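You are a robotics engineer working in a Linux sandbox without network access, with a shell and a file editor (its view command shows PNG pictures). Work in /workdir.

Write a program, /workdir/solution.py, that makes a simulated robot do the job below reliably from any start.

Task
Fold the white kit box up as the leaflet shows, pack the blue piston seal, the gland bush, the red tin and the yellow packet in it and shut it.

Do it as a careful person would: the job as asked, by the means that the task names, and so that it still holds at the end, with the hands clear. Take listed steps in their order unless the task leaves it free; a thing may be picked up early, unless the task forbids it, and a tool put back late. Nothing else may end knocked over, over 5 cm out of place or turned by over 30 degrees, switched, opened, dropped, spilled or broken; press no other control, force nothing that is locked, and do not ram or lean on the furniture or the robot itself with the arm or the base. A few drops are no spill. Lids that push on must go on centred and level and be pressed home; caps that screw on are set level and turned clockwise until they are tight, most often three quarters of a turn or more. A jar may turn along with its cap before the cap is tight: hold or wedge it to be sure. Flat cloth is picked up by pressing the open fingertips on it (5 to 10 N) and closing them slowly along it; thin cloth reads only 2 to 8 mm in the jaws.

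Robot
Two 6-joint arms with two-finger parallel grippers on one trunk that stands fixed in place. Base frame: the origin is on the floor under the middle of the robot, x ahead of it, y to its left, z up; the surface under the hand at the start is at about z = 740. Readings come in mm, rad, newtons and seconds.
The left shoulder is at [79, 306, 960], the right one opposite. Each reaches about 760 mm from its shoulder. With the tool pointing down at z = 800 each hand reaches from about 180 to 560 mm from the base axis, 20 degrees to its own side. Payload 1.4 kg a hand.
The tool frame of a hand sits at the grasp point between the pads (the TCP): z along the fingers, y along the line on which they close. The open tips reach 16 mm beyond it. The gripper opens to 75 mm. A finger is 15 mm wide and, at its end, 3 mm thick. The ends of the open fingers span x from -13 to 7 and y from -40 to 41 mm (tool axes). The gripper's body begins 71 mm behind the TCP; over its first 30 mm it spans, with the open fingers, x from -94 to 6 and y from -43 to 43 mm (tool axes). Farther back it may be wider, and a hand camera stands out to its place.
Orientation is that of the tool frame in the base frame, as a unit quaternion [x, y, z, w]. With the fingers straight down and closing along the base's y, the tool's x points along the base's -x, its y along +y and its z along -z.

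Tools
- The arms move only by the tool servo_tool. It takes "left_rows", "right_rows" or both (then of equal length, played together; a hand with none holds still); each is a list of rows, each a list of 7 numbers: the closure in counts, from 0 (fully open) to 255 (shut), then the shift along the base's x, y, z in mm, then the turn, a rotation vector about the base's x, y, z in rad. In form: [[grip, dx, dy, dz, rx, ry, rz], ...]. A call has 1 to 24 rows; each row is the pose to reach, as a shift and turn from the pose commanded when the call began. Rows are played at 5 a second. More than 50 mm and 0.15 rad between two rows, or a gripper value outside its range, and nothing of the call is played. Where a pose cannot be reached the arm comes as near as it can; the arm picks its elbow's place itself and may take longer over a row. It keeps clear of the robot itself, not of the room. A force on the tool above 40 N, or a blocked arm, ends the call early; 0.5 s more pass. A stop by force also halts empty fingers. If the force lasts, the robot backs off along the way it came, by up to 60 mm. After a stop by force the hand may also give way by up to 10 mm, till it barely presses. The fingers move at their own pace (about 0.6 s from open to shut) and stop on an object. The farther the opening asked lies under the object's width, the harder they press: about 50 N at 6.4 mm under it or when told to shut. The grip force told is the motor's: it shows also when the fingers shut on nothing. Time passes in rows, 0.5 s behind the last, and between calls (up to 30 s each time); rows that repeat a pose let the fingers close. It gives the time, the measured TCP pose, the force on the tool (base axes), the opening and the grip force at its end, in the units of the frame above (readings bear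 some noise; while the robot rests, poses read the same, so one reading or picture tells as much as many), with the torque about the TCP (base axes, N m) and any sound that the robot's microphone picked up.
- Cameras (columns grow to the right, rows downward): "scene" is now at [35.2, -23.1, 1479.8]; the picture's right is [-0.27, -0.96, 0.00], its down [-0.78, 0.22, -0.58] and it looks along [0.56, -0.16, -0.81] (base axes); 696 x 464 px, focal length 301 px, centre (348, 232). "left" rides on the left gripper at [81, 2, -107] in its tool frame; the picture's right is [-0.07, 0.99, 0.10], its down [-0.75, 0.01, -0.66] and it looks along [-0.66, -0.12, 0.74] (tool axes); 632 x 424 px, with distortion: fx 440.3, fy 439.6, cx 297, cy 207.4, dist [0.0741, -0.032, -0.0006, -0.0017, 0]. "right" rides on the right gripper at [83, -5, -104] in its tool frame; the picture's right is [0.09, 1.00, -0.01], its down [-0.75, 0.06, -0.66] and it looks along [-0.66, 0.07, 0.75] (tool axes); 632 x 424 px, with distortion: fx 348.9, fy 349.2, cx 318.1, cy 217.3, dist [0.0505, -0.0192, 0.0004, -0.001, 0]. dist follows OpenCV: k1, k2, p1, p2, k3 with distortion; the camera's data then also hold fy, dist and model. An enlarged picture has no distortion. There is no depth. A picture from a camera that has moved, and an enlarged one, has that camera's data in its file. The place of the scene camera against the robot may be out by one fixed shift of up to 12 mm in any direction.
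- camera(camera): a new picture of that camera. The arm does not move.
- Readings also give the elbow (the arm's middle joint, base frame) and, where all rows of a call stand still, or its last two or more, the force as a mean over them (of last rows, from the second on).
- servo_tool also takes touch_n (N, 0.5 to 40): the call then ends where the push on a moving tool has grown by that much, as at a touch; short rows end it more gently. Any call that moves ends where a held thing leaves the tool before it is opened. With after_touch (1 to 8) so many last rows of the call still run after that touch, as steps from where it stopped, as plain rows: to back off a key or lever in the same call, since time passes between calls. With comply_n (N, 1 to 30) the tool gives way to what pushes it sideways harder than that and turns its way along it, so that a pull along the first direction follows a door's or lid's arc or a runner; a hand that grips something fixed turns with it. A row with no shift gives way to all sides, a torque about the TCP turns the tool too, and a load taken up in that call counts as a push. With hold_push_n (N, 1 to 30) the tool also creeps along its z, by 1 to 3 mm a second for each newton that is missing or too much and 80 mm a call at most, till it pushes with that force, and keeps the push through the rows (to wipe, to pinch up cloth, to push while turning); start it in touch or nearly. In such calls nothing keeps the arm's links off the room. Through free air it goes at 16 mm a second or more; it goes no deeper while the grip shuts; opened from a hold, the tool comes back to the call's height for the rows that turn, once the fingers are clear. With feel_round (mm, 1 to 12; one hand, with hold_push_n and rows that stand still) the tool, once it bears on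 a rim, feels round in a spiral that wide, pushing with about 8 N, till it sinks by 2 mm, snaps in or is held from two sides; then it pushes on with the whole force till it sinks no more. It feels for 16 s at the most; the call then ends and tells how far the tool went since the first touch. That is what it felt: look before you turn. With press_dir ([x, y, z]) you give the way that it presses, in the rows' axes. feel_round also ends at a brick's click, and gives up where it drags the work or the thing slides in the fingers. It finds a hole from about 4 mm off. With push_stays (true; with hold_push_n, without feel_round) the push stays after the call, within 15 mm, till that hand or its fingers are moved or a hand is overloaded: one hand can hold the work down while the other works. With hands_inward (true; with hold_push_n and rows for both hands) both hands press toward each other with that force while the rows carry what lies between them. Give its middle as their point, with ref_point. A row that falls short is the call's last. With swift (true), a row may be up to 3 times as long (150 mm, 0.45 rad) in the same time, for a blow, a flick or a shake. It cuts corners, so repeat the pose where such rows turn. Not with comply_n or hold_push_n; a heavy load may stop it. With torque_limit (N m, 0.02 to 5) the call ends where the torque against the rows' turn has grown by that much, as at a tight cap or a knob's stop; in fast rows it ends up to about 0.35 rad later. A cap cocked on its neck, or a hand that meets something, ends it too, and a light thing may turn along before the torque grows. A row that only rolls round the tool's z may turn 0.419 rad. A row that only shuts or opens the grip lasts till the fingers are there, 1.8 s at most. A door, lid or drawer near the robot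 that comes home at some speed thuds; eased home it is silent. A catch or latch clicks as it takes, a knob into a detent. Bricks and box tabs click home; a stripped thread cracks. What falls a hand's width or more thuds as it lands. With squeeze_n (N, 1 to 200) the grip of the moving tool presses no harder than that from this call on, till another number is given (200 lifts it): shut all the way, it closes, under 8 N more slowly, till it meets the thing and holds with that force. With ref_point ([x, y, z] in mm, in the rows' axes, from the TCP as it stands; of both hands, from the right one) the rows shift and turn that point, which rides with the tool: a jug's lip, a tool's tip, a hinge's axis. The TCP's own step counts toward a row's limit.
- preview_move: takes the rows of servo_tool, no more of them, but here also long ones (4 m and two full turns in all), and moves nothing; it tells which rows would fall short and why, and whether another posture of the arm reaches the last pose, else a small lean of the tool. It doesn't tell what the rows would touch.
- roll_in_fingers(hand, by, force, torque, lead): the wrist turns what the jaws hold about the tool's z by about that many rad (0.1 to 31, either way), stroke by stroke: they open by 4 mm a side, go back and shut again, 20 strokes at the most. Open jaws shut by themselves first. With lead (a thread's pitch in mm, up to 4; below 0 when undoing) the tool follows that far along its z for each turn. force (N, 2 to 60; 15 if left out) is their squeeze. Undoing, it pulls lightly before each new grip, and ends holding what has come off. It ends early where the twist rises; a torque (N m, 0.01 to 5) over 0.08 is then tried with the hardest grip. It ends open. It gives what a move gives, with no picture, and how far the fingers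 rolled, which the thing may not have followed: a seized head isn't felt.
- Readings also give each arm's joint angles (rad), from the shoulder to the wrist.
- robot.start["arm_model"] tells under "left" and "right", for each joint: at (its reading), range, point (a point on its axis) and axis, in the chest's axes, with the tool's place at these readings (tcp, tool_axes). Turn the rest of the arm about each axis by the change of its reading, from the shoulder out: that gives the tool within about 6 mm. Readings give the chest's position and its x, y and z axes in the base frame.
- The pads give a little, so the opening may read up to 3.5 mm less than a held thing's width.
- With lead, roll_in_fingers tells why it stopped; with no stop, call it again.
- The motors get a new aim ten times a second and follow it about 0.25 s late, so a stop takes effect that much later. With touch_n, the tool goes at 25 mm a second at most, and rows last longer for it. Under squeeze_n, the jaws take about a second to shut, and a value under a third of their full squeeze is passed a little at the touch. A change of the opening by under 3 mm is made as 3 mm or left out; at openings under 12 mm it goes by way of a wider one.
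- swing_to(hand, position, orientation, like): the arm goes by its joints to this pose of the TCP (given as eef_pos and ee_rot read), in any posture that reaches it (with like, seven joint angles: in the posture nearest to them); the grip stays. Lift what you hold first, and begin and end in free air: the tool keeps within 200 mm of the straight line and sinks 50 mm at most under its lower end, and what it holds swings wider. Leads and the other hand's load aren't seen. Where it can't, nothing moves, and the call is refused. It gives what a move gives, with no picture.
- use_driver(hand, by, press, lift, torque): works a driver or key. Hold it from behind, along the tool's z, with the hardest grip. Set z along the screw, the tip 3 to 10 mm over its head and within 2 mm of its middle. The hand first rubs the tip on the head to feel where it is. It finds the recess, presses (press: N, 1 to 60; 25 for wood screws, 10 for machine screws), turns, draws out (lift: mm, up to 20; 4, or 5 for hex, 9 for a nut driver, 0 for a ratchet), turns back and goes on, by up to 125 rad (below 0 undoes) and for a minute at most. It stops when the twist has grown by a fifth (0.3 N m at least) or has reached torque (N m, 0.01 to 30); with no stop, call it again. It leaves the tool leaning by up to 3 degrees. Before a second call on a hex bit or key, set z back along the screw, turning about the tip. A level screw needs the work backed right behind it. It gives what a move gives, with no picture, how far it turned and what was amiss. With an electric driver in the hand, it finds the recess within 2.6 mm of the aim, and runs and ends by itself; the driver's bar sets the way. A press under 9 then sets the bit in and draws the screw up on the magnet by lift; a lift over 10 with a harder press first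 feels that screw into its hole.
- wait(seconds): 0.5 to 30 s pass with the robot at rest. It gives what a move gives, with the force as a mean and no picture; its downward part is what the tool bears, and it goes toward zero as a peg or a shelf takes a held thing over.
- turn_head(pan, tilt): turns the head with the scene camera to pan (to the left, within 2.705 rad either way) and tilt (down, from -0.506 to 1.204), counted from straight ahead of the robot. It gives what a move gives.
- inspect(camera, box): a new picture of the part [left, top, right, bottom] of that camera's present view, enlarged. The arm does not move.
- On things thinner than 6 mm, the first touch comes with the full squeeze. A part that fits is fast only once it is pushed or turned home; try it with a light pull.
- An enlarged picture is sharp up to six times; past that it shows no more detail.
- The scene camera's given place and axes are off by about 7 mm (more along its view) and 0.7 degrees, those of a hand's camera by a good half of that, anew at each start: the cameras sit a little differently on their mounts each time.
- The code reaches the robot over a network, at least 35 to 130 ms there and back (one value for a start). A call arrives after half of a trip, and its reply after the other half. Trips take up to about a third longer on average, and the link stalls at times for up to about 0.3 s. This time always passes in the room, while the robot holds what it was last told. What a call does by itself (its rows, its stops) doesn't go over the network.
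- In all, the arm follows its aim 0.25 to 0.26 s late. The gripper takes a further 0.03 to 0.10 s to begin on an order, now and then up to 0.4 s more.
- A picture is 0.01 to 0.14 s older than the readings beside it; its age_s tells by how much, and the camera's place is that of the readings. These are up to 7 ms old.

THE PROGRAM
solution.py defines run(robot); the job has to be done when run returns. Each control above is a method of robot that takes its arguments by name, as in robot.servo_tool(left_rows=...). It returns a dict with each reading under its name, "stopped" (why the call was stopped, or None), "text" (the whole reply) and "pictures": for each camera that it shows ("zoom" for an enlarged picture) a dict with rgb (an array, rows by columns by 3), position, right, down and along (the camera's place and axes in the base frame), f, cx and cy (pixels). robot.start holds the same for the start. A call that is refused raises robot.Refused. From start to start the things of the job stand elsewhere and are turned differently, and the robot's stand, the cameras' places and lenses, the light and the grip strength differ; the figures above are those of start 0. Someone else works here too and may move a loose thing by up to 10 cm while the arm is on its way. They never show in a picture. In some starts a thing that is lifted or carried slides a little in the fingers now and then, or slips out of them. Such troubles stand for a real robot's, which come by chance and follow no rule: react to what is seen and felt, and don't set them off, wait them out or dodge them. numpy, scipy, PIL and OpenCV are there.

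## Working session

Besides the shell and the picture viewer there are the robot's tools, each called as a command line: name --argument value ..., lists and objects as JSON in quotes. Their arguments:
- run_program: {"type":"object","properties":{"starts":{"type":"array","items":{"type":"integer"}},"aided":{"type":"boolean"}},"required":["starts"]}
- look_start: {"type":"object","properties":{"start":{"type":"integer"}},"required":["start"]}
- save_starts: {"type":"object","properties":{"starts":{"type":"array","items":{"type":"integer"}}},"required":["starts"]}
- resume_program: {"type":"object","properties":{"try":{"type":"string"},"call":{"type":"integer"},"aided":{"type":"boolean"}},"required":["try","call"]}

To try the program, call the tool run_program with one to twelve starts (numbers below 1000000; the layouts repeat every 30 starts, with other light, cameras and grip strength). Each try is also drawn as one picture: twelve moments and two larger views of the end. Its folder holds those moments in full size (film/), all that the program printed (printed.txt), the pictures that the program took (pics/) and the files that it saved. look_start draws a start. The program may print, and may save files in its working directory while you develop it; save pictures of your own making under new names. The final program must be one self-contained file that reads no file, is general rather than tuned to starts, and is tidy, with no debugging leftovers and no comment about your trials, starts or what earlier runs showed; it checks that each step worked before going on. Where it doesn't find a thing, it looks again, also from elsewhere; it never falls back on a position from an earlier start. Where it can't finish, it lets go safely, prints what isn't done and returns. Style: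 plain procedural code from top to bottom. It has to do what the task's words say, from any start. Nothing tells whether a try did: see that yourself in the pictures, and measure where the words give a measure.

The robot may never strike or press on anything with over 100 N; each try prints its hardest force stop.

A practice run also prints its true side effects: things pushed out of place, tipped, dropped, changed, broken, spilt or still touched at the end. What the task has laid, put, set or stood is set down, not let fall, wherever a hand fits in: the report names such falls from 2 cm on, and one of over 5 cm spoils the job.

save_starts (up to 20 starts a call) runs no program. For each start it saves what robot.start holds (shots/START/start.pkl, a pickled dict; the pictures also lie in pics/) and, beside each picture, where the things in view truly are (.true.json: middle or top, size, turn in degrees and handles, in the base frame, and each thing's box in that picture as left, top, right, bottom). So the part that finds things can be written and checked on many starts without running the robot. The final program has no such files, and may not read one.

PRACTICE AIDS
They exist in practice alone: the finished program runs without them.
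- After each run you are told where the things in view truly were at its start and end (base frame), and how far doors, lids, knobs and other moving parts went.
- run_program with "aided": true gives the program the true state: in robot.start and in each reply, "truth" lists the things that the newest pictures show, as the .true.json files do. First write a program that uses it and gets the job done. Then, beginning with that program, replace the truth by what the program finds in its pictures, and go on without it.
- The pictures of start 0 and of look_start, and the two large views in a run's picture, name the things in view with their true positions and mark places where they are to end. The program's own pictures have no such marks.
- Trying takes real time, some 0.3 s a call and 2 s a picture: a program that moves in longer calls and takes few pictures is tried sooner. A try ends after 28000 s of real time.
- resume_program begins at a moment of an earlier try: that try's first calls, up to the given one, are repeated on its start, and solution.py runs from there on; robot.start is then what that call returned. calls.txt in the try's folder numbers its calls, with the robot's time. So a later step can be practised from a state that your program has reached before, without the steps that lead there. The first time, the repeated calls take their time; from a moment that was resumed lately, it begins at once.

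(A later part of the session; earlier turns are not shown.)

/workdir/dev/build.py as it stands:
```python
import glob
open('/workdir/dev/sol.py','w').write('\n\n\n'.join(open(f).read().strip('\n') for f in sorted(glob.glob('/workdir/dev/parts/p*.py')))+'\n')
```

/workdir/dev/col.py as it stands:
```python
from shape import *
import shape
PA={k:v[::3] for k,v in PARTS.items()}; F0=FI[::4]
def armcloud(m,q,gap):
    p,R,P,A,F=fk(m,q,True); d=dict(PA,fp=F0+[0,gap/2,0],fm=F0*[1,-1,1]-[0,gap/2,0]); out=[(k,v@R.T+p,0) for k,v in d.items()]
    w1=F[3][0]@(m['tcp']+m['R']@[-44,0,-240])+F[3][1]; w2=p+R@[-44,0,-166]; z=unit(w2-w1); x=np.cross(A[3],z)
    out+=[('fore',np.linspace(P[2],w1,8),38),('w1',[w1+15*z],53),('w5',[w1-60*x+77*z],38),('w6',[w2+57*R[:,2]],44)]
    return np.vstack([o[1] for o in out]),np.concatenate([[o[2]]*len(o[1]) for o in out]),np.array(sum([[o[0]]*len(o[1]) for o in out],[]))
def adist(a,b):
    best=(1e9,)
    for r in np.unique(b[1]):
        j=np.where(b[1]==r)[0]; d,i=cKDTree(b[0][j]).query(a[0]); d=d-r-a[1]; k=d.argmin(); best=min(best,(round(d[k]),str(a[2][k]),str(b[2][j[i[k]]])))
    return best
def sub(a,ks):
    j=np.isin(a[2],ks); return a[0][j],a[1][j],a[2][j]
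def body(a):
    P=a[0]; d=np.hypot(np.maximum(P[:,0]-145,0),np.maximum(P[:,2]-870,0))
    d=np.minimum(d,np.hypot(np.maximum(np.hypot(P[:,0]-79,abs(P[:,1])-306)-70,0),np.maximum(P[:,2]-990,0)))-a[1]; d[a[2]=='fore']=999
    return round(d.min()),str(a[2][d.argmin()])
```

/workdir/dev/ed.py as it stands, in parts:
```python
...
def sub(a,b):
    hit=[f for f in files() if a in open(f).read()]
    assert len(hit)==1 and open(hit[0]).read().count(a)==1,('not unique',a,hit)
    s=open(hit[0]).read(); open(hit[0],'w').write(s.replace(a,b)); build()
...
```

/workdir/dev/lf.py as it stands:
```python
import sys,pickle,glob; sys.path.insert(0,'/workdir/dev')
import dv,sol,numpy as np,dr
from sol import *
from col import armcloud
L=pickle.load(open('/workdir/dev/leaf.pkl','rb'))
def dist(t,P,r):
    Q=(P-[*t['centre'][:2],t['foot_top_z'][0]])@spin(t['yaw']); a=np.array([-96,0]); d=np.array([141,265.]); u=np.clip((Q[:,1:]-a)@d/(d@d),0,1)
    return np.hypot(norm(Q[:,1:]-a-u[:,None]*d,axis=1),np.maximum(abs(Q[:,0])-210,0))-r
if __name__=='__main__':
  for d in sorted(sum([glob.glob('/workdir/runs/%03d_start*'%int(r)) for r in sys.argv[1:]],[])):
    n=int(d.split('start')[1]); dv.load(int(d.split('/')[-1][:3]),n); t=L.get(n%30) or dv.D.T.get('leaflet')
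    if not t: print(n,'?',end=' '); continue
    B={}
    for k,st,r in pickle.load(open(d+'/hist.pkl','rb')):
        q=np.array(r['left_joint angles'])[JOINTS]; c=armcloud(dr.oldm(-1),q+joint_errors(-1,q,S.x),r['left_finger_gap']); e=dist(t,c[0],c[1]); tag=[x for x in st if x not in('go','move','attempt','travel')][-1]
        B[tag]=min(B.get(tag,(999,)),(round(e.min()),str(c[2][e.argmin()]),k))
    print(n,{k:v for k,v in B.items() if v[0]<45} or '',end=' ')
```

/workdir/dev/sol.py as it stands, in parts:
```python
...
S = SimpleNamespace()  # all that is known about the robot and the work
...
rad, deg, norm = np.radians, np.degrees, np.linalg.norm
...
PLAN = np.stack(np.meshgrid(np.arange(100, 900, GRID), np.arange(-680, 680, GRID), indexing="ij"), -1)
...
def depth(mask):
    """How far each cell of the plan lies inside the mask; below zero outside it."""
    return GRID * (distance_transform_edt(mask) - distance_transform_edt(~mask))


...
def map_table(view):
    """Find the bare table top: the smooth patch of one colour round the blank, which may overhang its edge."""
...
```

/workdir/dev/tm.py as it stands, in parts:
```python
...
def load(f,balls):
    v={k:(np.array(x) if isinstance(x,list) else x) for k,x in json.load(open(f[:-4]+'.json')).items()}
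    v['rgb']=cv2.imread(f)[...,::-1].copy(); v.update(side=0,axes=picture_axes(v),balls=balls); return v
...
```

View /tmp/a.png

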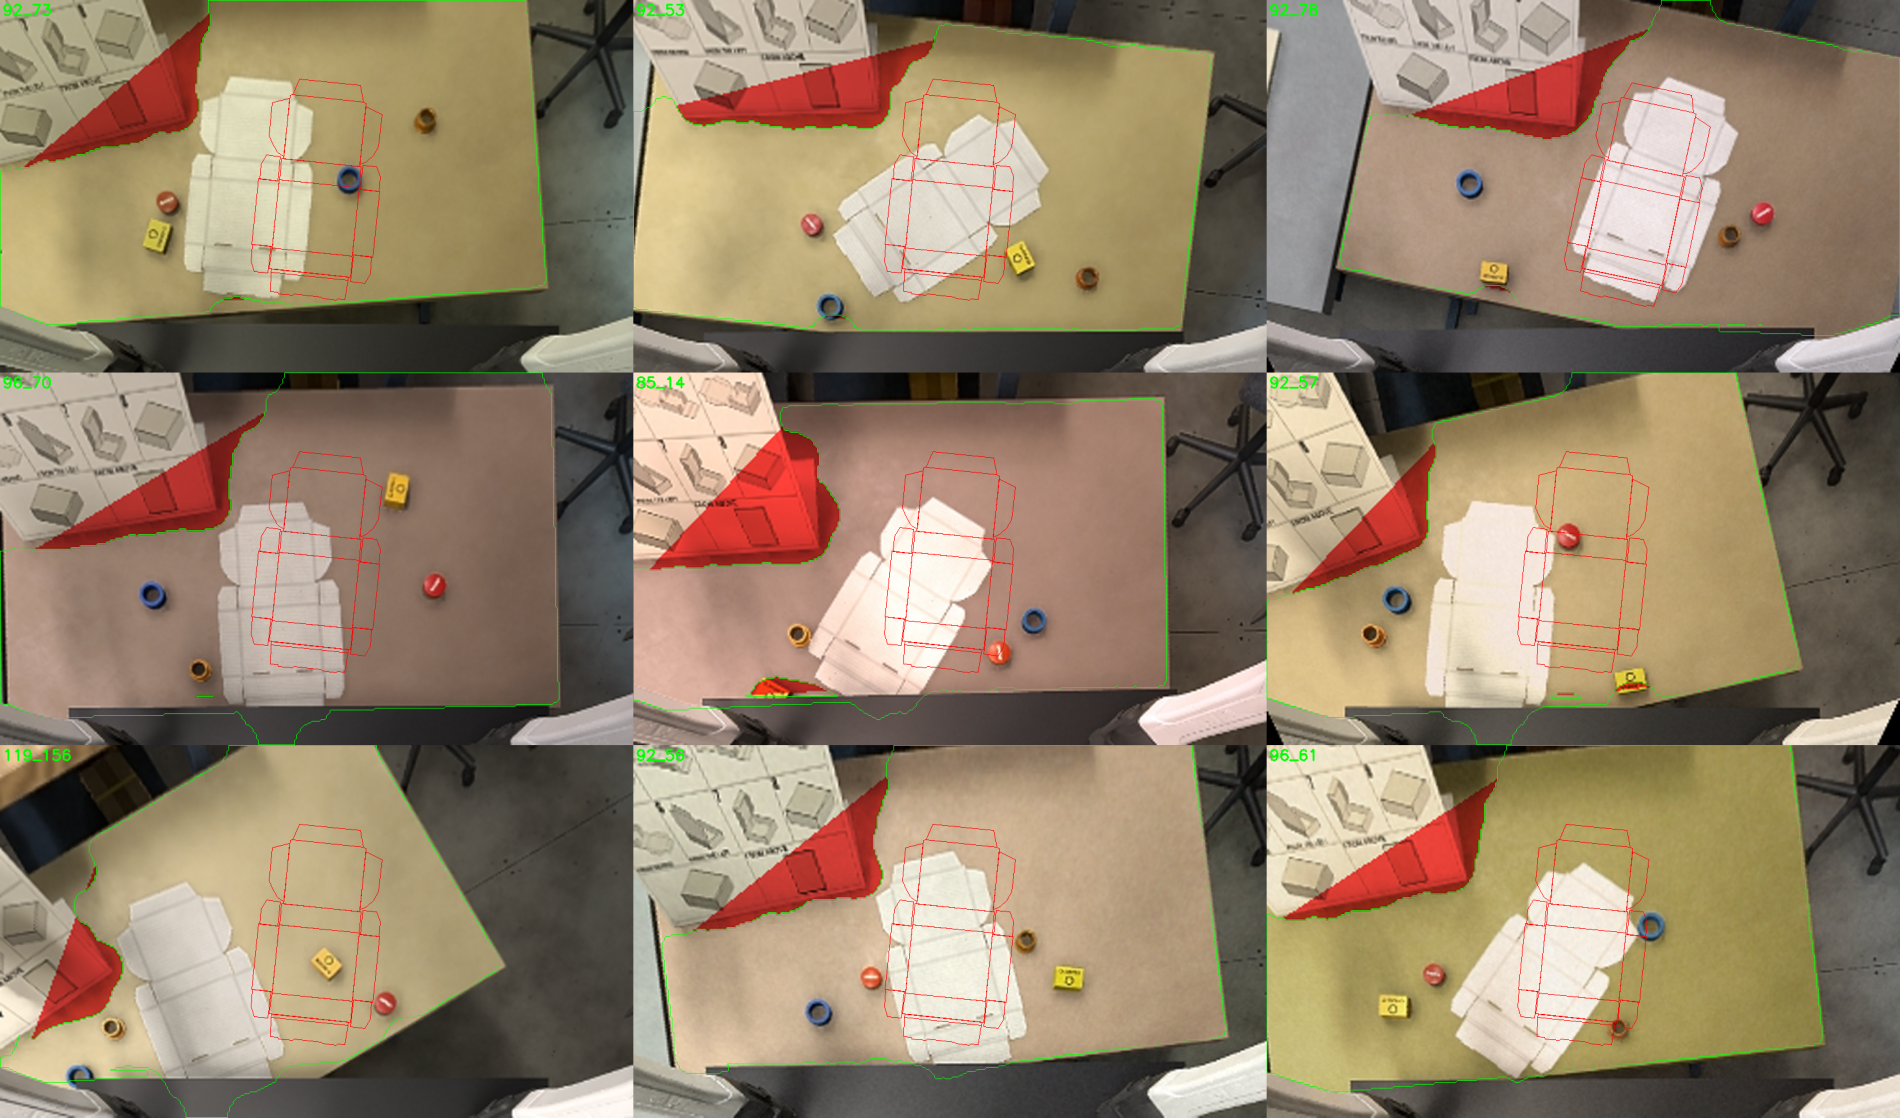

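```bash
cd /workdir && wc -l dev/sol.py solution.py && diff dev/cand_118.py dev/sol.py
```

```text
  2043 dev/sol.py
  2022 solution.py
  4065 total
420c420
< def arm_balls(s, own_camera=False):
---
> def arm_balls(s, q, own_camera=False):
422c422
<     tip, R, joints = true_pose(s, read_joints(s))
---
>     tip, R, joints = true_pose(s, q)
432c432
<     wrist = balls[1, :3] - 60 * unit(np.cross(forward(s, read_joints(s))[3][3], R[:, 2]))
---
>     wrist = balls[1, :3] - 60 * unit(np.cross(forward(s, q)[3][3], R[:, 2]))
487c487
<     view.update(side=s, axes=picture_axes(view), balls=np.vstack([arm_balls(k, k == s) for k in HAND]))
---
>     view.update(side=s, axes=picture_axes(view), balls=np.vstack([arm_balls(k, read_joints(k), k == s) for k in HAND]))
812c812
<             (90, 70, 70, 48, 18, 0), (95, 130, 50, 30, 20, 0), (130, -20, 70, 0, 0, 0)]:
---
>             (90, 70, 70, 48, 18, 0), (95, 112, 50, 30, 20, 0), (130, -20, 70, 0, 0, 0)]:
866c866
<     "yellow packet": ([48, .75, .21, 49, .93], [6, .3, .1, 5, .04]),
---
>     "yellow packet": ([48, .8, .21, 48, .94], [6.5, .37, .1, 5, .045]),
869c869
<     "gland bush": ([28, .65, .62, 42, .8], [6, .25, .25, 4, .025]),
---
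>     "gland bush": ([28, .63, .75, 41, .8], [6, .27, .28, 4.3, .027]),
873c873,874
< ON_ANY_FACE = [47, .85, .18, 40, .88], [4, .4, .2, 18, .09]  # how the packet may look after a fall
---
> TIPPED = {name: (usual, np.multiply(spread, [1, 1, 1.5, 2.2, 2.2])) for name, (usual, spread) in PARTS.items()}
> TIPPED[PACKET] = [47, .85, .18, 40, .88], [4, .4, .2, 18, .09]  # after a fall it may lie on any face
928a930
>     S.from_stand = depth((S.top > 0) | (S.from_edge < 30))
951c953
<     r, g, b = np.moveaxis(light, 2, 0)
---
>     r, _, b = np.moveaxis(light, 2, 0)
957,958c959,960
<     warm = np.max([k * (w - np.maximum(cv2.morphologyEx(w, cv2.MORPH_OPEN, square), table[0] - level))
<                    for k, w, level in [(1.5, r - g, table[1]), (1, r - b, table[2])]], 0)
---
>     warm = np.max([light @ w - np.maximum(cv2.morphologyEx(light @ w, cv2.MORPH_OPEN, square), table @ w)
>                    for w in np.float32([(1.5, -1.5, 0), (1, 0, -1), (0, 1, -1)])], 0)
960c962
<     kinds = {**PARTS, PACKET: ON_ANY_FACE} if PACKET in S.fallen else PARTS
---
>     kinds = [(TIPPED if name in S.fallen else PARTS)[name] for name in PARTS]
984c986
<             doubts.append([norm((looks - usual) / spread) + odd for usual, spread in kinds.values()])
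---
>             doubts.append([norm((looks - usual) / spread) + odd for usual, spread in kinds])
1029a1032,1037
> def stand_room(balls):
>     """By how much an arm's balls clear the leaflet's stand, which leans away from the robot."""
>     feet = balls[:, :2] - .5 * (balls[:, 2:3] - S.x[TABLE]) * unit(balls[:, :2])
>     return (S.from_stand[cells(feet)] - balls[:, 3])[balls[:, 2] < S.x[TABLE] + 270].min(initial=0)
> 
> 
1038c1046
<     """Swing a hand round its shoulder to a pose, keeping its height."""
---
>     """Swing a hand round its shoulder to a pose, keeping its height, between the leaflet's stand and the trunk."""
1042,1044c1050,1056
<     for u, q in zip(np.linspace(0, 1, 5)[1:], np.linspace(S.arm[s]["q"], goal, 5)[1:]):
<         p, Q, _ = true_pose(s, q)
<         p[2] = start[2] + (tip[2] - start[2]) * u
---
>     for u in np.linspace(0, 1, 7)[1:]:
>         q = S.arm[s]["q"] + u * (goal - S.arm[s]["q"])
>         (p, Q, _), balls = true_pose(s, q), arm_balls(s, q)
>         way = p[:2] - shoulder(s)
>         pulls = np.arange(0, max(1, min(130, norm(way) - 180) * (u < 1)), 10)
>         shifts = [np.r_[-pull * unit(way), start[2] + (tip[2] - start[2]) * u - p[2], 0] for pull in pulls]
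>         p += max(shifts, key=lambda shift: stand_room(balls + shift))[:3]
1211a1224,1230
> def bare_spot(name, near):
>     """The nearest spot on the table at which a part lies clear of the box, the other parts and the edge."""
>     lack = [85 - from_box(), 2 * (40 - S.top), 270 - PLAN[..., 0]]
>     lack += [65 - norm(PLAN - p[:2], axis=2) for k, p in S.parts.items() if k != name]
>     return PLAN.reshape(-1, 2)[(3 * np.maximum(lack, 0).sum(0) + norm(PLAN - near, axis=2)).argmin()]
> 
> 
1702,1703c1721
<     lack = np.maximum([85 - from_box(), 2 * (40 - S.top), 270 - PLAN[..., 0]], 0).sum(0)
<     way = np.r_[PLAN.reshape(-1, 2)[(3 * lack + norm(PLAN - place, axis=2)).argmin()] - place, 0]
---
>     way = np.r_[bare_spot(name, place) - place, 0]
1806,1807c1824,1828
<             tip, R = aim(s)
<             if S.held.pop(s, None) and gap(s) > 20:
---
>             (tip, R), name = aim(s), S.held.pop(s, None)
>             if name and gap(s) > 20:
>                 if from_box()[cells(tip)] > 0 or tip[2] > S.x[TABLE] + 56:
>                     tip = np.r_[bare_spot(name, tip[:2]), max(tip[2], S.x[TABLE] + 42)]
>                     go(s, *rise(s, 42), (tip, R), speed=15)
```

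```bash
cd /workdir && cat dev/ed.py && cat dev/tv.py && cat dev/topv.py
```

```text
import glob,re
def files(): return sorted(glob.glob('/workdir/dev/parts/p*.py'))
def sub(a,b):
    hit=[f for f in files() if a in open(f).read()]
    assert len(hit)==1 and open(hit[0]).read().count(a)==1,('not unique',a,hit)
    s=open(hit[0]).read(); open(hit[0],'w').write(s.replace(a,b)); build()
def put(text,after=None):
    """replace the def of the same name (or the def named in after with itself + text); text '' with after deletes"""
    text=text.strip('\n'); name=after or re.match(r'def (\w+)',text).group(1)
    for f in files():
        s=open(f).read(); m=re.search(r'^def %s\(.*?(?=\n\n\n|\n*\Z)'%name,s,re.S|re.M)
        if m:
            new=s[:m.start()-3]+s[m.end():] if not text else s[:m.end()]+'\n\n\n'+text+s[m.end():] if after else s[:m.start()]+text+s[m.end():]
            open(f,'w').write(new); return build()
    raise KeyError(name)
def build(): exec(open('/workdir/dev/build.py').read())
if __name__=='__main__':
    import sys; s=open('/workdir/dev/sol.py').read()
    for n in sys.argv[1:]: print(re.search(r'^def %s\(.*?(?=\n\n\n|\n*\Z)'%n,s,re.S|re.M).group(0))
"""replay the left arm's travels with old and new code; clearance to the true leaflet"""
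import sys,os; sys.path.insert(0,'/workdir/dev')
from lf import *
import cand_118 as old,cv2
from col import body
def rows(m,q,tip,R,g):
    m.S.arm={s:dict(a) for s,a in m.S.arm.items()}; m.S.arm[-1].update(q=q,gap=g,push=0*Z); out=[]
    m.move=lambda paths,speed=40,**k:out.extend(m.plan(paths,20,3)); m.travel(-1,tip,R); return [r[-1]['q'] for r in out]
for d in sorted(sum([glob.glob('/workdir/runs/%03d_start*'%int(r)) for r in sys.argv[1:]],[])):
    if not os.path.exists(d+'/hist.pkl'): continue
    n=int(d.split('start')[1]); st=pickle.load(open(d+'/states.pkl','rb')); s0=pickle.loads(st[max(st)])[0]; H=pickle.load(open(d+'/hist.pkl','rb')); V=pickle.load(open(d+'/views.pkl','rb'))[:2]
    vars(S).update(s0); S.x=V[1]['fit']; map_table(dict(V[0],rgb=cv2.imdecode(V[0]['rgb'],1))); S.x=s0['x']; vars(old.S).update(vars(S))
    ts=[x for k,_,r in H for x in r.get('truth',[]) if x['name']=='leaflet']; t=ts[0] if ts else L.get(n%30) or dict(centre=[5000,0,0],foot_top_z=[740],yaw=0)
    Q=[np.array(r['left_joint angles'])[JOINTS] for _,_,r in H]; o=[]
    for i in range(1,len(H)-1):
        if 'travel' in H[i][1] and H[i-1][1]!=H[i][1]:
            j=i+(H[i+1][1]==H[i][1])
            if abs(Q[j]-Q[i-1]).max()<.05: continue
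            tip,R,_=true_pose(-1,Q[j]); g=H[j][2]['left_finger_gap']; S.reply=H[i-1][2]
            if n==156 and H[i][0]==732: tip,R=above(340,348,42),upright(9,-27)
            A=[rows(m,Q[i-1],tip,R,g) for m in (old,sol)]; P=[np.array([true_pose(-1,q)[0] for q in a]) for a in A]
            dev=norm(P[1][:,None]-P[0],axis=2).min(1).max(); C=[[armcloud(dr.oldm(-1),q+joint_errors(-1,q,S.x),g) for q in a] for a in A]
            e=[round(min(dist(t,c[0],c[1]).min() for c in cc)) for cc in C]
            if dev>22 or e[0]<25: o.append((H[i][0],H[i][1][H[i][1].index('travel')-1],round(dev),*e,'body',min(body(c)[0] for c in C[1])))
    print(d[14:],o)
import sys,glob,pickle,os; sys.path.insert(0,'/workdir/dev')
import sol,dv,numpy as np,cv2
from sol import *
ims=[]
for a in sys.argv[1:]:
    r,s=a.split('_'); V=dv.load(int(r),s)
    v=[v for v in V if v['side']==0 and v['f']<400][0]
    S.x=v.get('fit',[w for w in V if 'fit' in w][0]['fit']).copy()
    map_table(v); rgb,shows=plan_view(v,PLAN,0); rgb[S.from_stand<0]*=[1,.3,.3]
    im=cv2.resize(np.clip(rgb,0,255).astype(np.uint8)[...,::-1],None,fx=3,fy=3,interpolation=cv2.INTER_CUBIC)
    cs_,_=cv2.findContours((cv2.resize(S.top.astype(np.float32),None,fx=3,fy=3)>0).astype(np.uint8),cv2.RETR_LIST,cv2.CHAIN_APPROX_NONE)
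    cv2.drawContours(im,cs_,-1,(0,255,0),1)
    for p in PANELS.values():
        P=(placed(S.place,p[3])-PLAN[0,0])/GRID*3+1
        cv2.polylines(im,[P[:,::-1].round().astype(np.int32)],True,(0,0,255),1)
    im=np.ascontiguousarray(im[::-1,::-1]); cv2.putText(im,a,(4,24),0,.8,(0,255,0),2); ims.append(im)
while len(ims)%3: ims.append(0*ims[0])
im=np.vstack([np.hstack(ims[i:i+3]) for i in range(0,len(ims),3)]); k=min(1,1900/im.shape[1])
cv2.imwrite('/tmp/a.png',cv2.resize(im,None,fx=k,fy=k,interpolation=cv2.INTER_AREA))
```

```bash
cd /workdir && python3 dev/ed.py map_table see_parts stand_room travel arm_balls depth find_parts bare_spot let_go && sed -n 855,880p dev/sol.py
```

```text
def map_table(view):
    """Find the bare table top: the smooth patch of one colour round the blank, which may overhang its edge."""
    rgb, shows = plan_view(view, PLAN, 0)
    light = np.log(cv2.GaussianBlur(rgb, (0, 0), 1) + 25)
    blank = covered(outlines(S.x))
    beside = shows & (abs(depth(blank) + 40) < 20)
    change = light - np.median(light[beside], 0)
    slope = np.hypot(*np.gradient(light, axis=(0, 1))).max(2)
    bare = morph((slope < .008 + 2 * np.median(slope[beside])) & (abs(change).max(2) < .7), cv2.MORPH_OPEN, 4)
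    labels = label(bare)[0]
    top = np.zeros_like(bare)
    for k in np.unique(labels[bare & beside]):
        tint = np.median(change[(labels == k) & beside], 0)
        if np.ptp(tint) + abs(tint).max() / 3 < (.2 if np.mean(labels[beside] == k) > .08 else .09):
            top |= labels == k
    hull = covered([cv2.convexHull(PLAN[top].astype(np.float32))[:, 0]])
    S.top = depth(binary_fill_holes(morph(top | blank, cv2.MORPH_CLOSE, 14)) | hull & ~shows) + 8
    S.from_edge = depth(hull) + 8
    S.from_stand = depth((S.top > 0) | (S.from_edge < 30))
def see_parts(view, middle=(440, 0), half=(330, 600)):
    """The loose parts that a view shows near a place: name: (x, y, heading of the long side, height)."""
    step = 1.25 if view["side"] else 2
    xy = np.stack(np.meshgrid(*[np.arange(m - h, m + h, step) for m, h in zip(middle, half)], indexing="ij"), -1)
    rgb, shows = plan_view(view, xy, 9)
    light = np.log(cv2.GaussianBlur(rgb, (0, 0), 1) + 12)
    r, _, b = np.moveaxis(light, 2, 0)
    bare = shows & (S.top[cells(xy)] > 15) & (from_box()[cells(xy)] > 20)
    if bare.sum() < 300:
        bare = shows & (r - b >= np.median((r - b)[shows])) if shows.any() else ~shows
    table, square = np.median(light[bare], 0), np.ones((int(76 / step),) * 2)
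    ground = (np.ptp(light - table, axis=2) < .25) & (r > table[0] - .7) | (b > table[2] + .1)
    warm = np.max([light @ w - np.maximum(cv2.morphologyEx(light @ w, cv2.MORPH_OPEN, square), table @ w)
                   for w in np.float32([(1.5, -1.5, 0), (1, 0, -1), (0, 1, -1)])], 0)
    eye, places, hulls, doubts = camera_pose(view, S.x)[0], [], [], []
    kinds = [(TIPPED if name in S.fallen else PARTS)[name] for name in PARTS]
    for colour in (warm, np.minimum(b - r, table[0] - r + .1)):
        seeds = cv2.GaussianBlur(np.clip(colour, 0, .6), (0, 0), 14 / step)
        for seed in np.argwhere((seeds > .06) & (seeds == cv2.dilate(seeds, disc(20 / step)))):
            away = norm(xy - xy[tuple(seed)], axis=2)
            strength = np.percentile(colour[away < 26], 80)
            mask = (colour > .42 * strength) & (away < 52)
            labels = label(morph(mask, cv2.MORPH_OPEN, 1))[0]
            mask = np.isin(labels, labels[away < 20]) & (labels > 0)
            if mask.sum() * step ** 2 < 350 or ground[abs(away - 52) < 6].mean() < .3:
                continue
            hull = cv2.convexHull(xy[mask].astype(np.float32))
            centre, size, turn = cv2.minAreaRect(hull)
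            if any(norm(place[:2] - centre) < 25 for place in places):
                continue
            sides = size - abs((centre - eye[:2]) @ spin(turn)[:2, :2]) * 14 / (eye[2] - S.x[TABLE])
            R, G, B = rgb[mask].mean(0)
            radius = norm(xy - centre, axis=2)
            looks = np.array([deg(np.arctan2(1.73 * (G - B), 2 * R - G - B)), strength,
                              np.percentile(r[radius < 20], 85) - np.percentile(r[radius < 9], 35),
                              min(size), cv2.contourArea(hull) / np.prod(size)])
            places.append(np.array([*centre, turn + 90 * sides.argmax(), FLAT]))
            hulls.append(hull[:, 0])
            odd = np.clip(-S.top[cells(centre)] / 40, 0, 1.5) + 1 - shows[mask].mean()
            doubts.append([norm((looks - usual) / spread) + odd for usual, spread in kinds])
    doubts = np.vstack([*doubts, np.full((4, 4), 4.5)])
    found = {list(PARTS)[k]: i for i, k in zip(*linear_sum_assignment(doubts)) if i < len(places)}
    if PACKET in S.fallen & set(found):
        places[found[PACKET]] = packet_stance(hulls[found[PACKET]], eye)
    return {name: places[i] for name, i in found.items()}
def stand_room(balls):
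    """By how much an arm's balls clear the leaflet's stand, which leans away from the robot."""
    feet = balls[:, :2] - .5 * (balls[:, 2:3] - S.x[TABLE]) * unit(balls[:, :2])
    return (S.from_stand[cells(feet)] - balls[:, 3])[balls[:, 2] < S.x[TABLE] + 270].min(initial=0)
def travel(s, tip, R, opening=None, speed=45):
    """Swing a hand round its shoulder to a pose, keeping its height, between the leaflet's stand and the trunk."""
    path, start, (goal, lean) = [], aim(s)[0], posture(s, tip, R)
    if lean > 30:
        raise Stuck(f"the {HAND[s]} hand cannot reach {tip.round()}")
    for u in np.linspace(0, 1, 7)[1:]:
        q = S.arm[s]["q"] + u * (goal - S.arm[s]["q"])
        (p, Q, _), balls = true_pose(s, q), arm_balls(s, q)
        way = p[:2] - shoulder(s)
        pulls = np.arange(0, max(1, min(130, norm(way) - 180) * (u < 1)), 10)
        shifts = [np.r_[-pull * unit(way), start[2] + (tip[2] - start[2]) * u - p[2], 0] for pull in pulls]
        p += max(shifts, key=lambda shift: stand_room(balls + shift))[:3]
        while trunk_room(s, p, Q) < 0 and u < 1:
            p[0] += 10
        path.append((p, Q, opening))
    go(s, *path, speed=speed)
def arm_balls(s, q, own_camera=False):
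    """Balls (x, y, z, radius) that cover an arm."""
    tip, R, joints = true_pose(s, q)
    balls = [(-44, 0, -120, 62), (-44, 0, -170, 50), (-44, 0, -215, 52), (-44, 0, -255, 62)]
    if not own_camera:
        balls += [(95, 0, -143, 34), (55, 0, -146, 18), (25, 0, -146, 18)]
    for x, y, z, r in [(0, 2, -4, 9), (-4, 3, -15, 13), (-12, 4, -30, 21), (-8, 8, -50, 20), (-38, 8, -52, 24),
                       (-12, 12, -76, 26), (-62, 12, -80, 32)]:
        balls += [(x, k * (y + gap(s) / 2), z, r) for k in (-1, 1)]
    balls = np.array(balls, float)
    balls[:, :3] = tip + balls[:, :3] @ R.T
    links = np.vstack([np.linspace(joints[1], joints[2], 8), np.linspace(joints[2], joints[3], 8)])
    wrist = balls[1, :3] - 60 * unit(np.cross(forward(s, q)[3][3], R[:, 2]))
    return np.vstack([balls, np.c_[links, [66] * 16], [*wrist, 48]])
def depth(mask):
    """How far each cell of the plan lies inside the mask; below zero outside it."""
    return GRID * (distance_transform_edt(mask) - distance_transform_edt(~mask))
def find_parts(names):
    """Look for parts on the table: from the head, then with the hands out of the way, then from the hands."""
    missing = set(names)
    lookouts = [(60, 220, 0), (15, 240, -105), (-15, 240, -105), (-30, 300, -20), (15, 230, 110), (30, 280, 30)]
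    for k, lookout in enumerate([None, None, *lookouts, None]):
        if lookout:
            bearing, reach, heading = lookout
            for s in HAND:
                travel(s, above(*shoulder(s), 230) + spin(-s * bearing)[:, 0] * reach, upright(-s * heading, -10), 75)
        elif k:
            clear_view(-1, 1)
        for s in HAND if lookout else [0]:
            for name, place in see_parts(take(s)).items():
                if name in missing and all(norm(place[:2] - S.parts[n][:2]) > 30 for n in set(names) - missing):
                    S.parts[name] = place
                    missing.remove(name)
        if not missing:
            return
    raise Stuck(f"the {' and the '.join(missing)} cannot be found")
def bare_spot(name, near):
    """The nearest spot on the table at which a part lies clear of the box, the other parts and the edge."""
    lack = [85 - from_box(), 2 * (40 - S.top), 270 - PLAN[..., 0]]
    lack += [65 - norm(PLAN - p[:2], axis=2) for k, p in S.parts.items() if k != name]
    return PLAN.reshape(-1, 2)[(3 * np.maximum(lack, 0).sum(0) + norm(PLAN - near, axis=2)).argmin()]
def let_go():
    """Stop pushing with both hands at once, set down what is held, open the jaws, draw them back and lift them."""
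    for s in HAND:
        try:
            pushing = {k: [aim(k)] for k in HAND if S.arm[k]["push"].any()}
            if pushing:
                move(pushing, ramp=6)
            (tip, R), name = aim(s), S.held.pop(s, None)
            if name and gap(s) > 20:
                if from_box()[cells(tip)] > 0 or tip[2] > S.x[TABLE] + 56:
                    tip = np.r_[bare_spot(name, tip[:2]), max(tip[2], S.x[TABLE] + 42)]
                    go(s, *rise(s, 42), (tip, R), speed=15)
                tip = above(*tip[:2], 8)
                go(s, (tip, R), speed=12)
            go(s, *[(tip, R, min(75, gap(s) + 14))] * 3, (tip - 40 * R[:, 2], R), speed=15, ramp=6, squeeze_n=200)
            go(s, *rise(s, 90), speed=15)
            command_afresh(s)
        except (Stuck, S.robot.Refused) as trouble:
            print("while letting go:", trouble)
    clear_view(-1, 1)
    if not fit_box(changed, (), {k * angle("back") * (angle("back") > 10) for k in (0, .88, 1)}, 160, 48, 8):
        raise Stuck("the box is not to be seen")
    return False


# ---------------------------------------------------------------- seeing the table and the parts

# How each part looks, and how that varies: its hue, its colour's strength, how much darker it is
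# in the middle, its width and how much of its bounding box it fills.
PARTS = {
    "yellow packet": ([48, .8, .21, 48, .94], [6.5, .37, .1, 5, .045]),
    "blue piston seal": ([-146, .7, .25, 47, .81], [8, .25, .35, 5, .025]),
    "red tin": ([5, 1.05, .09, 45, .81], [7, .3, .07, 5, .025]),
    "gland bush": ([28, .63, .75, 41, .8], [6, .27, .28, 4.3, .027]),
}
FLAT = 18  # the height of a part that lies flat
PACKET = "yellow packet"
TIPPED = {name: (usual, np.multiply(spread, [1, 1, 1.5, 2.2, 2.2])) for name, (usual, spread) in PARTS.items()}
TIPPED[PACKET] = [47, .85, .18, 40, .88], [4, .4, .2, 18, .09]  # after a fall it may lie on any face


def disc(radius):
    return cv2.getStructuringElement(cv2.MORPH_ELLIPSE, (2 * int(radius) + 1,) * 2)
```

```bash
cd /workdir && grep -n "^GRID\|^PLAN" dev/sol.py && python3 dev/ed.py morph && cat > /tmp/sp.py <<'E'
import sys,glob,pickle,os; sys.path.insert(0,'/workdir/dev')
import sol,dv,numpy as np,cv2
from sol import *
for d in sorted(sum([glob.glob('/workdir/runs/%03d_start*'%int(r)) for r in sys.argv[1:]],[])):
    if not os.path.exists(d+'/views.pkl'): continue
    V=pickle.load(open(d+'/views.pkl','rb'))[:2]; S.x=V[1]['fit']; map_table(dict(V[0],rgb=cv2.imdecode(V[0]['rgb'],1)))
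    L,n=label(S.from_stand<0); o=[]
    for k in range(1,n+1):
        m=L==k; o.append((tuple(PLAN[m].mean(0).round().astype(int).tolist()),int(-S.from_stand[m].min())))
    print(d[14:],o)
E
timeout 500 python3 /tmp/sp.py 119 92 85 96
```

```text
678:GRID = 4  # mm a pixel in the plan of the table
679:PLAN = np.stack(np.meshgrid(np.arange(100, 900, GRID), np.arange(-680, 680, GRID), indexing="ij"), -1)
def morph(mask, operation, radius):
    return cv2.morphologyEx(mask.astype(np.uint8), operation, disc(radius)) > 0
085_start13 [((248, 189), 4), ((674, 389), 79)]
085_start14 [((223, 349), 16), ((596, 393), 113)]
085_start15 [((731, 223), 73)]
085_start16 [((642, 243), 72)]
085_start17 [((211, -13), 4), ((544, 484), 4), ((645, 218), 64)]
085_start19 [((730, 96), 88)]
085_start20 [((742, 141), 79)]
085_start21 [((540, 620), 4), ((640, 358), 64)]
085_start25 [((206, -358), 4), ((686, 189), 58)]
085_start3 [((765, 105), 75)]
085_start41 [((814, -2), 68)]
085_start6 [((424, 512), 68)]
092_start52 [((660, 196), 72), ((792, 8), 4), ((796, -2), 4), ((800, -12), 4), ((804, -22), 4), ((808, -30), 4), ((812, -36), 4)]
092_start53 [((219, 242), 4), ((693, 288), 72)]
092_start54 [((548, 628), 4), ((696, 408), 65)]
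092_start56 [((637, 286), 79), ((504, 544), 4)]
092_start57 [((226, -108), 8), ((424, 624), 4), ((564, 430), 62)]
092_start58 [((304, -40), 4), ((580, 568), 4), ((712, 332), 48)]
092_start59 [((650, 283), 60), ((764, 104), 4), ((768, 92), 4), ((777, 63), 4), ((788, 40), 4)]
092_start63 [((772, 91), 75)]
092_start69 [((697, 353), 65)]
092_start73 [((252, 204), 4), ((256, 174), 4), ((540, 620), 4), ((675, 374), 72)]
092_start74 [((231, 354), 12), ((595, 383), 110)]
092_start78 [((272, 166), 4), ((279, 187), 4), ((688, 100), 78), ((832, -136), 4)]
096_start61 [((642, 369), 75), ((824, 188), 4)]
096_start62 [((694, 281), 75)]
096_start64 [((666, 411), 56)]
096_start65 [((232, 206), 12), ((476, 536), 4), ((614, 293), 72)]
096_start67 [((705, 335), 65)]
096_start68 [((200, -408), 4), ((755, 70), 67)]
096_start70 [((204, 238), 4), ((625, 321), 76)]
096_start71 [((821, 1), 68)]
096_start72 [((787, 222), 41)]
096_start75 [((731, 233), 69)]
096_start79 [((745, 77), 87)]
096_start85 [((207, -370), 8), ((694, 165), 62)]
119_start156 [((208, 398), 4), ((416, 500), 67)]
119_start183 [((770, 89), 74)]
```

```bash
cd /workdir/dev && cat > /tmp/e1.py <<'E'
from ed import *
sub("""    S.from_stand = depth((S.top > 0) | (S.from_edge < 30))""",
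"""    standing = label((S.top <= 0) & (S.from_edge >= 30))[0]
    S.from_stand = depth(~np.isin(standing, standing[depth(standing > 0) > 25]))""")
sub("""        seeds = cv2.GaussianBlur(np.clip(colour, 0, .6), (0, 0), 14 / step)
""","""        seeds, first = cv2.GaussianBlur(np.clip(colour, 0, .6), (0, 0), 14 / step), len(places)
""")
sub("""            if any(norm(place[:2] - centre) < 25 for place in places):""","""            if any(norm(place[:2] - centre) < 25 for place in places[first:]):""")
E
PYTHONPATH=. python3 /tmp/e1.py; cd ..; cat /tmp/t5.py; timeout 200 python3 /tmp/t5.py; timeout 500 python3 dev/tv.py 119 92 85 96
```

```text
import sys,json,pickle; sys.path.insert(0,'/workdir/dev')
import sol,numpy as np,cv2
from sol import *
np.set_printoptions(precision=0,suppress=True)
for a,d,fs,mid in (('119_start183','118_start183',['007_scene','034_left','041_left'],None),('119_start156','118_start156',['780_scene','787_left','792_left','797_left'],(286,445))):
    st=pickle.load(open(f'runs/{a}/states.pkl','rb')); vars(S).update(pickle.loads(st[min(st) if not mid else 748])[0]); S.x[SCENE]=0; S.x[TABLE]=744 if mid else 730
    if not mid: S.x[:3]=428,-78,-111
    for f in fs:
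        v=json.load(open(f'runs/{d}/pics/{f}.json')); v={k:np.array(x) if isinstance(x,list) else x for k,x in v.items()}
        v.update(rgb=cv2.imread(f'runs/{d}/pics/{f}.png')[...,::-1],side=0,axes=picture_axes(v),balls=np.array([[0,0,0,1.]]))
        for fal in (set(),{'blue piston seal'})[:1+bool(mid)]:
            S.fallen=fal; print(d,f,len(fal),{k[0]:p[:2] for k,p in (see_parts(v,mid,(140,140)) if mid else see_parts(v)).items()})
118_start183 007_scene 0 {'r': array([ 364., -244.]), 'y': array([440., 135.]), 'g': array([644.,  63.]), 'b': array([ 378., -394.])}
118_start183 034_left 0 {'y': array([424., 170.]), 'g': array([543.,  59.])}
118_start183 041_left 0 {'r': array([ 340., -185.]), 'y': array([420., 162.]), 'g': array([598.,  98.])}
118_start156 780_scene 0 {'g': array([286., 421.]), 'b': array([288., 459.])}
118_start156 780_scene 1 {'g': array([286., 421.]), 'b': array([288., 459.])}
118_start156 787_left 0 {'g': array([285., 445.]), 'b': array([286., 443.])}
118_start156 787_left 1 {'g': array([285., 445.]), 'b': array([286., 443.])}
118_start156 792_left 0 {'b': array([287., 444.])}
118_start156 792_left 1 {'b': array([287., 444.])}
118_start156 797_left 0 {'b': array([288., 445.])}
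118_start156 797_left 1 {'b': array([288., 445.])}
085_start13 []
085_start14 []
085_start15 []
085_start16 []
085_start17 []
085_start19 []
085_start20 []
085_start21 []
085_start25 []
085_start3 []
085_start41 []
085_start6 [(704, 'put', 62, -19, 11, 'body', 14)]
092_start52 []
092_start53 []
092_start54 []
092_start56 []
092_start57 [(88, 'put', 44, 0, 18, 'body', 73)]
092_start58 []
092_start59 []
092_start63 []
092_start69 []
092_start73 []
092_start74 []
092_start78 []
096_start61 []
096_start62 []
096_start64 []
096_start65 []
096_start67 []
096_start68 []
096_start70 []
096_start71 []
096_start72 []
096_start75 []
096_start79 []
096_start85 []
119_start156 [(124, 'slide', 1, 4, 4, 'body', 81), (732, 'put', 78, -29, 16, 'body', 7)]
119_start183 []
```

```bash
cd /workdir && timeout 560 python3 dev/pb.py sol | grep -v '^    ' | tail -30
```

```text
yellow packet 202 missed 1 mean [47.47  0.76  0.21 47.64  0.95] sd [5.11 0.24 0.05 3.64 0.02] rivals [1.58 1.64 2.8  3.3  4.03]
blue piston seal 178 missed 0 mean [-145.21    0.58    0.18   49.48    0.81] sd [5.48 0.14 0.16 3.24 0.01] rivals [4.82 5.51 6.06 6.07 6.38]
red tin 193 missed 0 mean [ 5.78  1.11  0.11 45.4   0.81] sd [5.65 0.23 0.05 2.48 0.01] rivals [4.31 4.72 5.31 5.32 5.49]
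gland bush 194 missed 0 mean [28.77  0.63  0.76 41.33  0.8 ] sd [5.23 0.19 0.25 3.18 0.02] rivals [0.59 2.06 2.91 3.   3.18]
false [(14, 28, -1, 'y', np.float64(0.52), [3.0, -36.0]), (14, 28, -1, 'g', np.float64(0.73), [-3.0, -34.0]), (44, 28, -1, 'g', np.float64(0.11), [-1.0, -39.0]), (74, 28, -1, 'g', np.float64(0.42), [-3.0, -33.0]), (183, 14, -1, 'y', np.float64(0.89), [-43.0, -10.0]), (183, 14, -1, 'g', np.float64(0.0), [-81.0, 13.0]), (183, 24, -1, 'g', np.float64(0.0), [-237.0, 113.0]), (183, 30, -1, 'y', np.float64(1.0), [-18.0, 42.0])]
```

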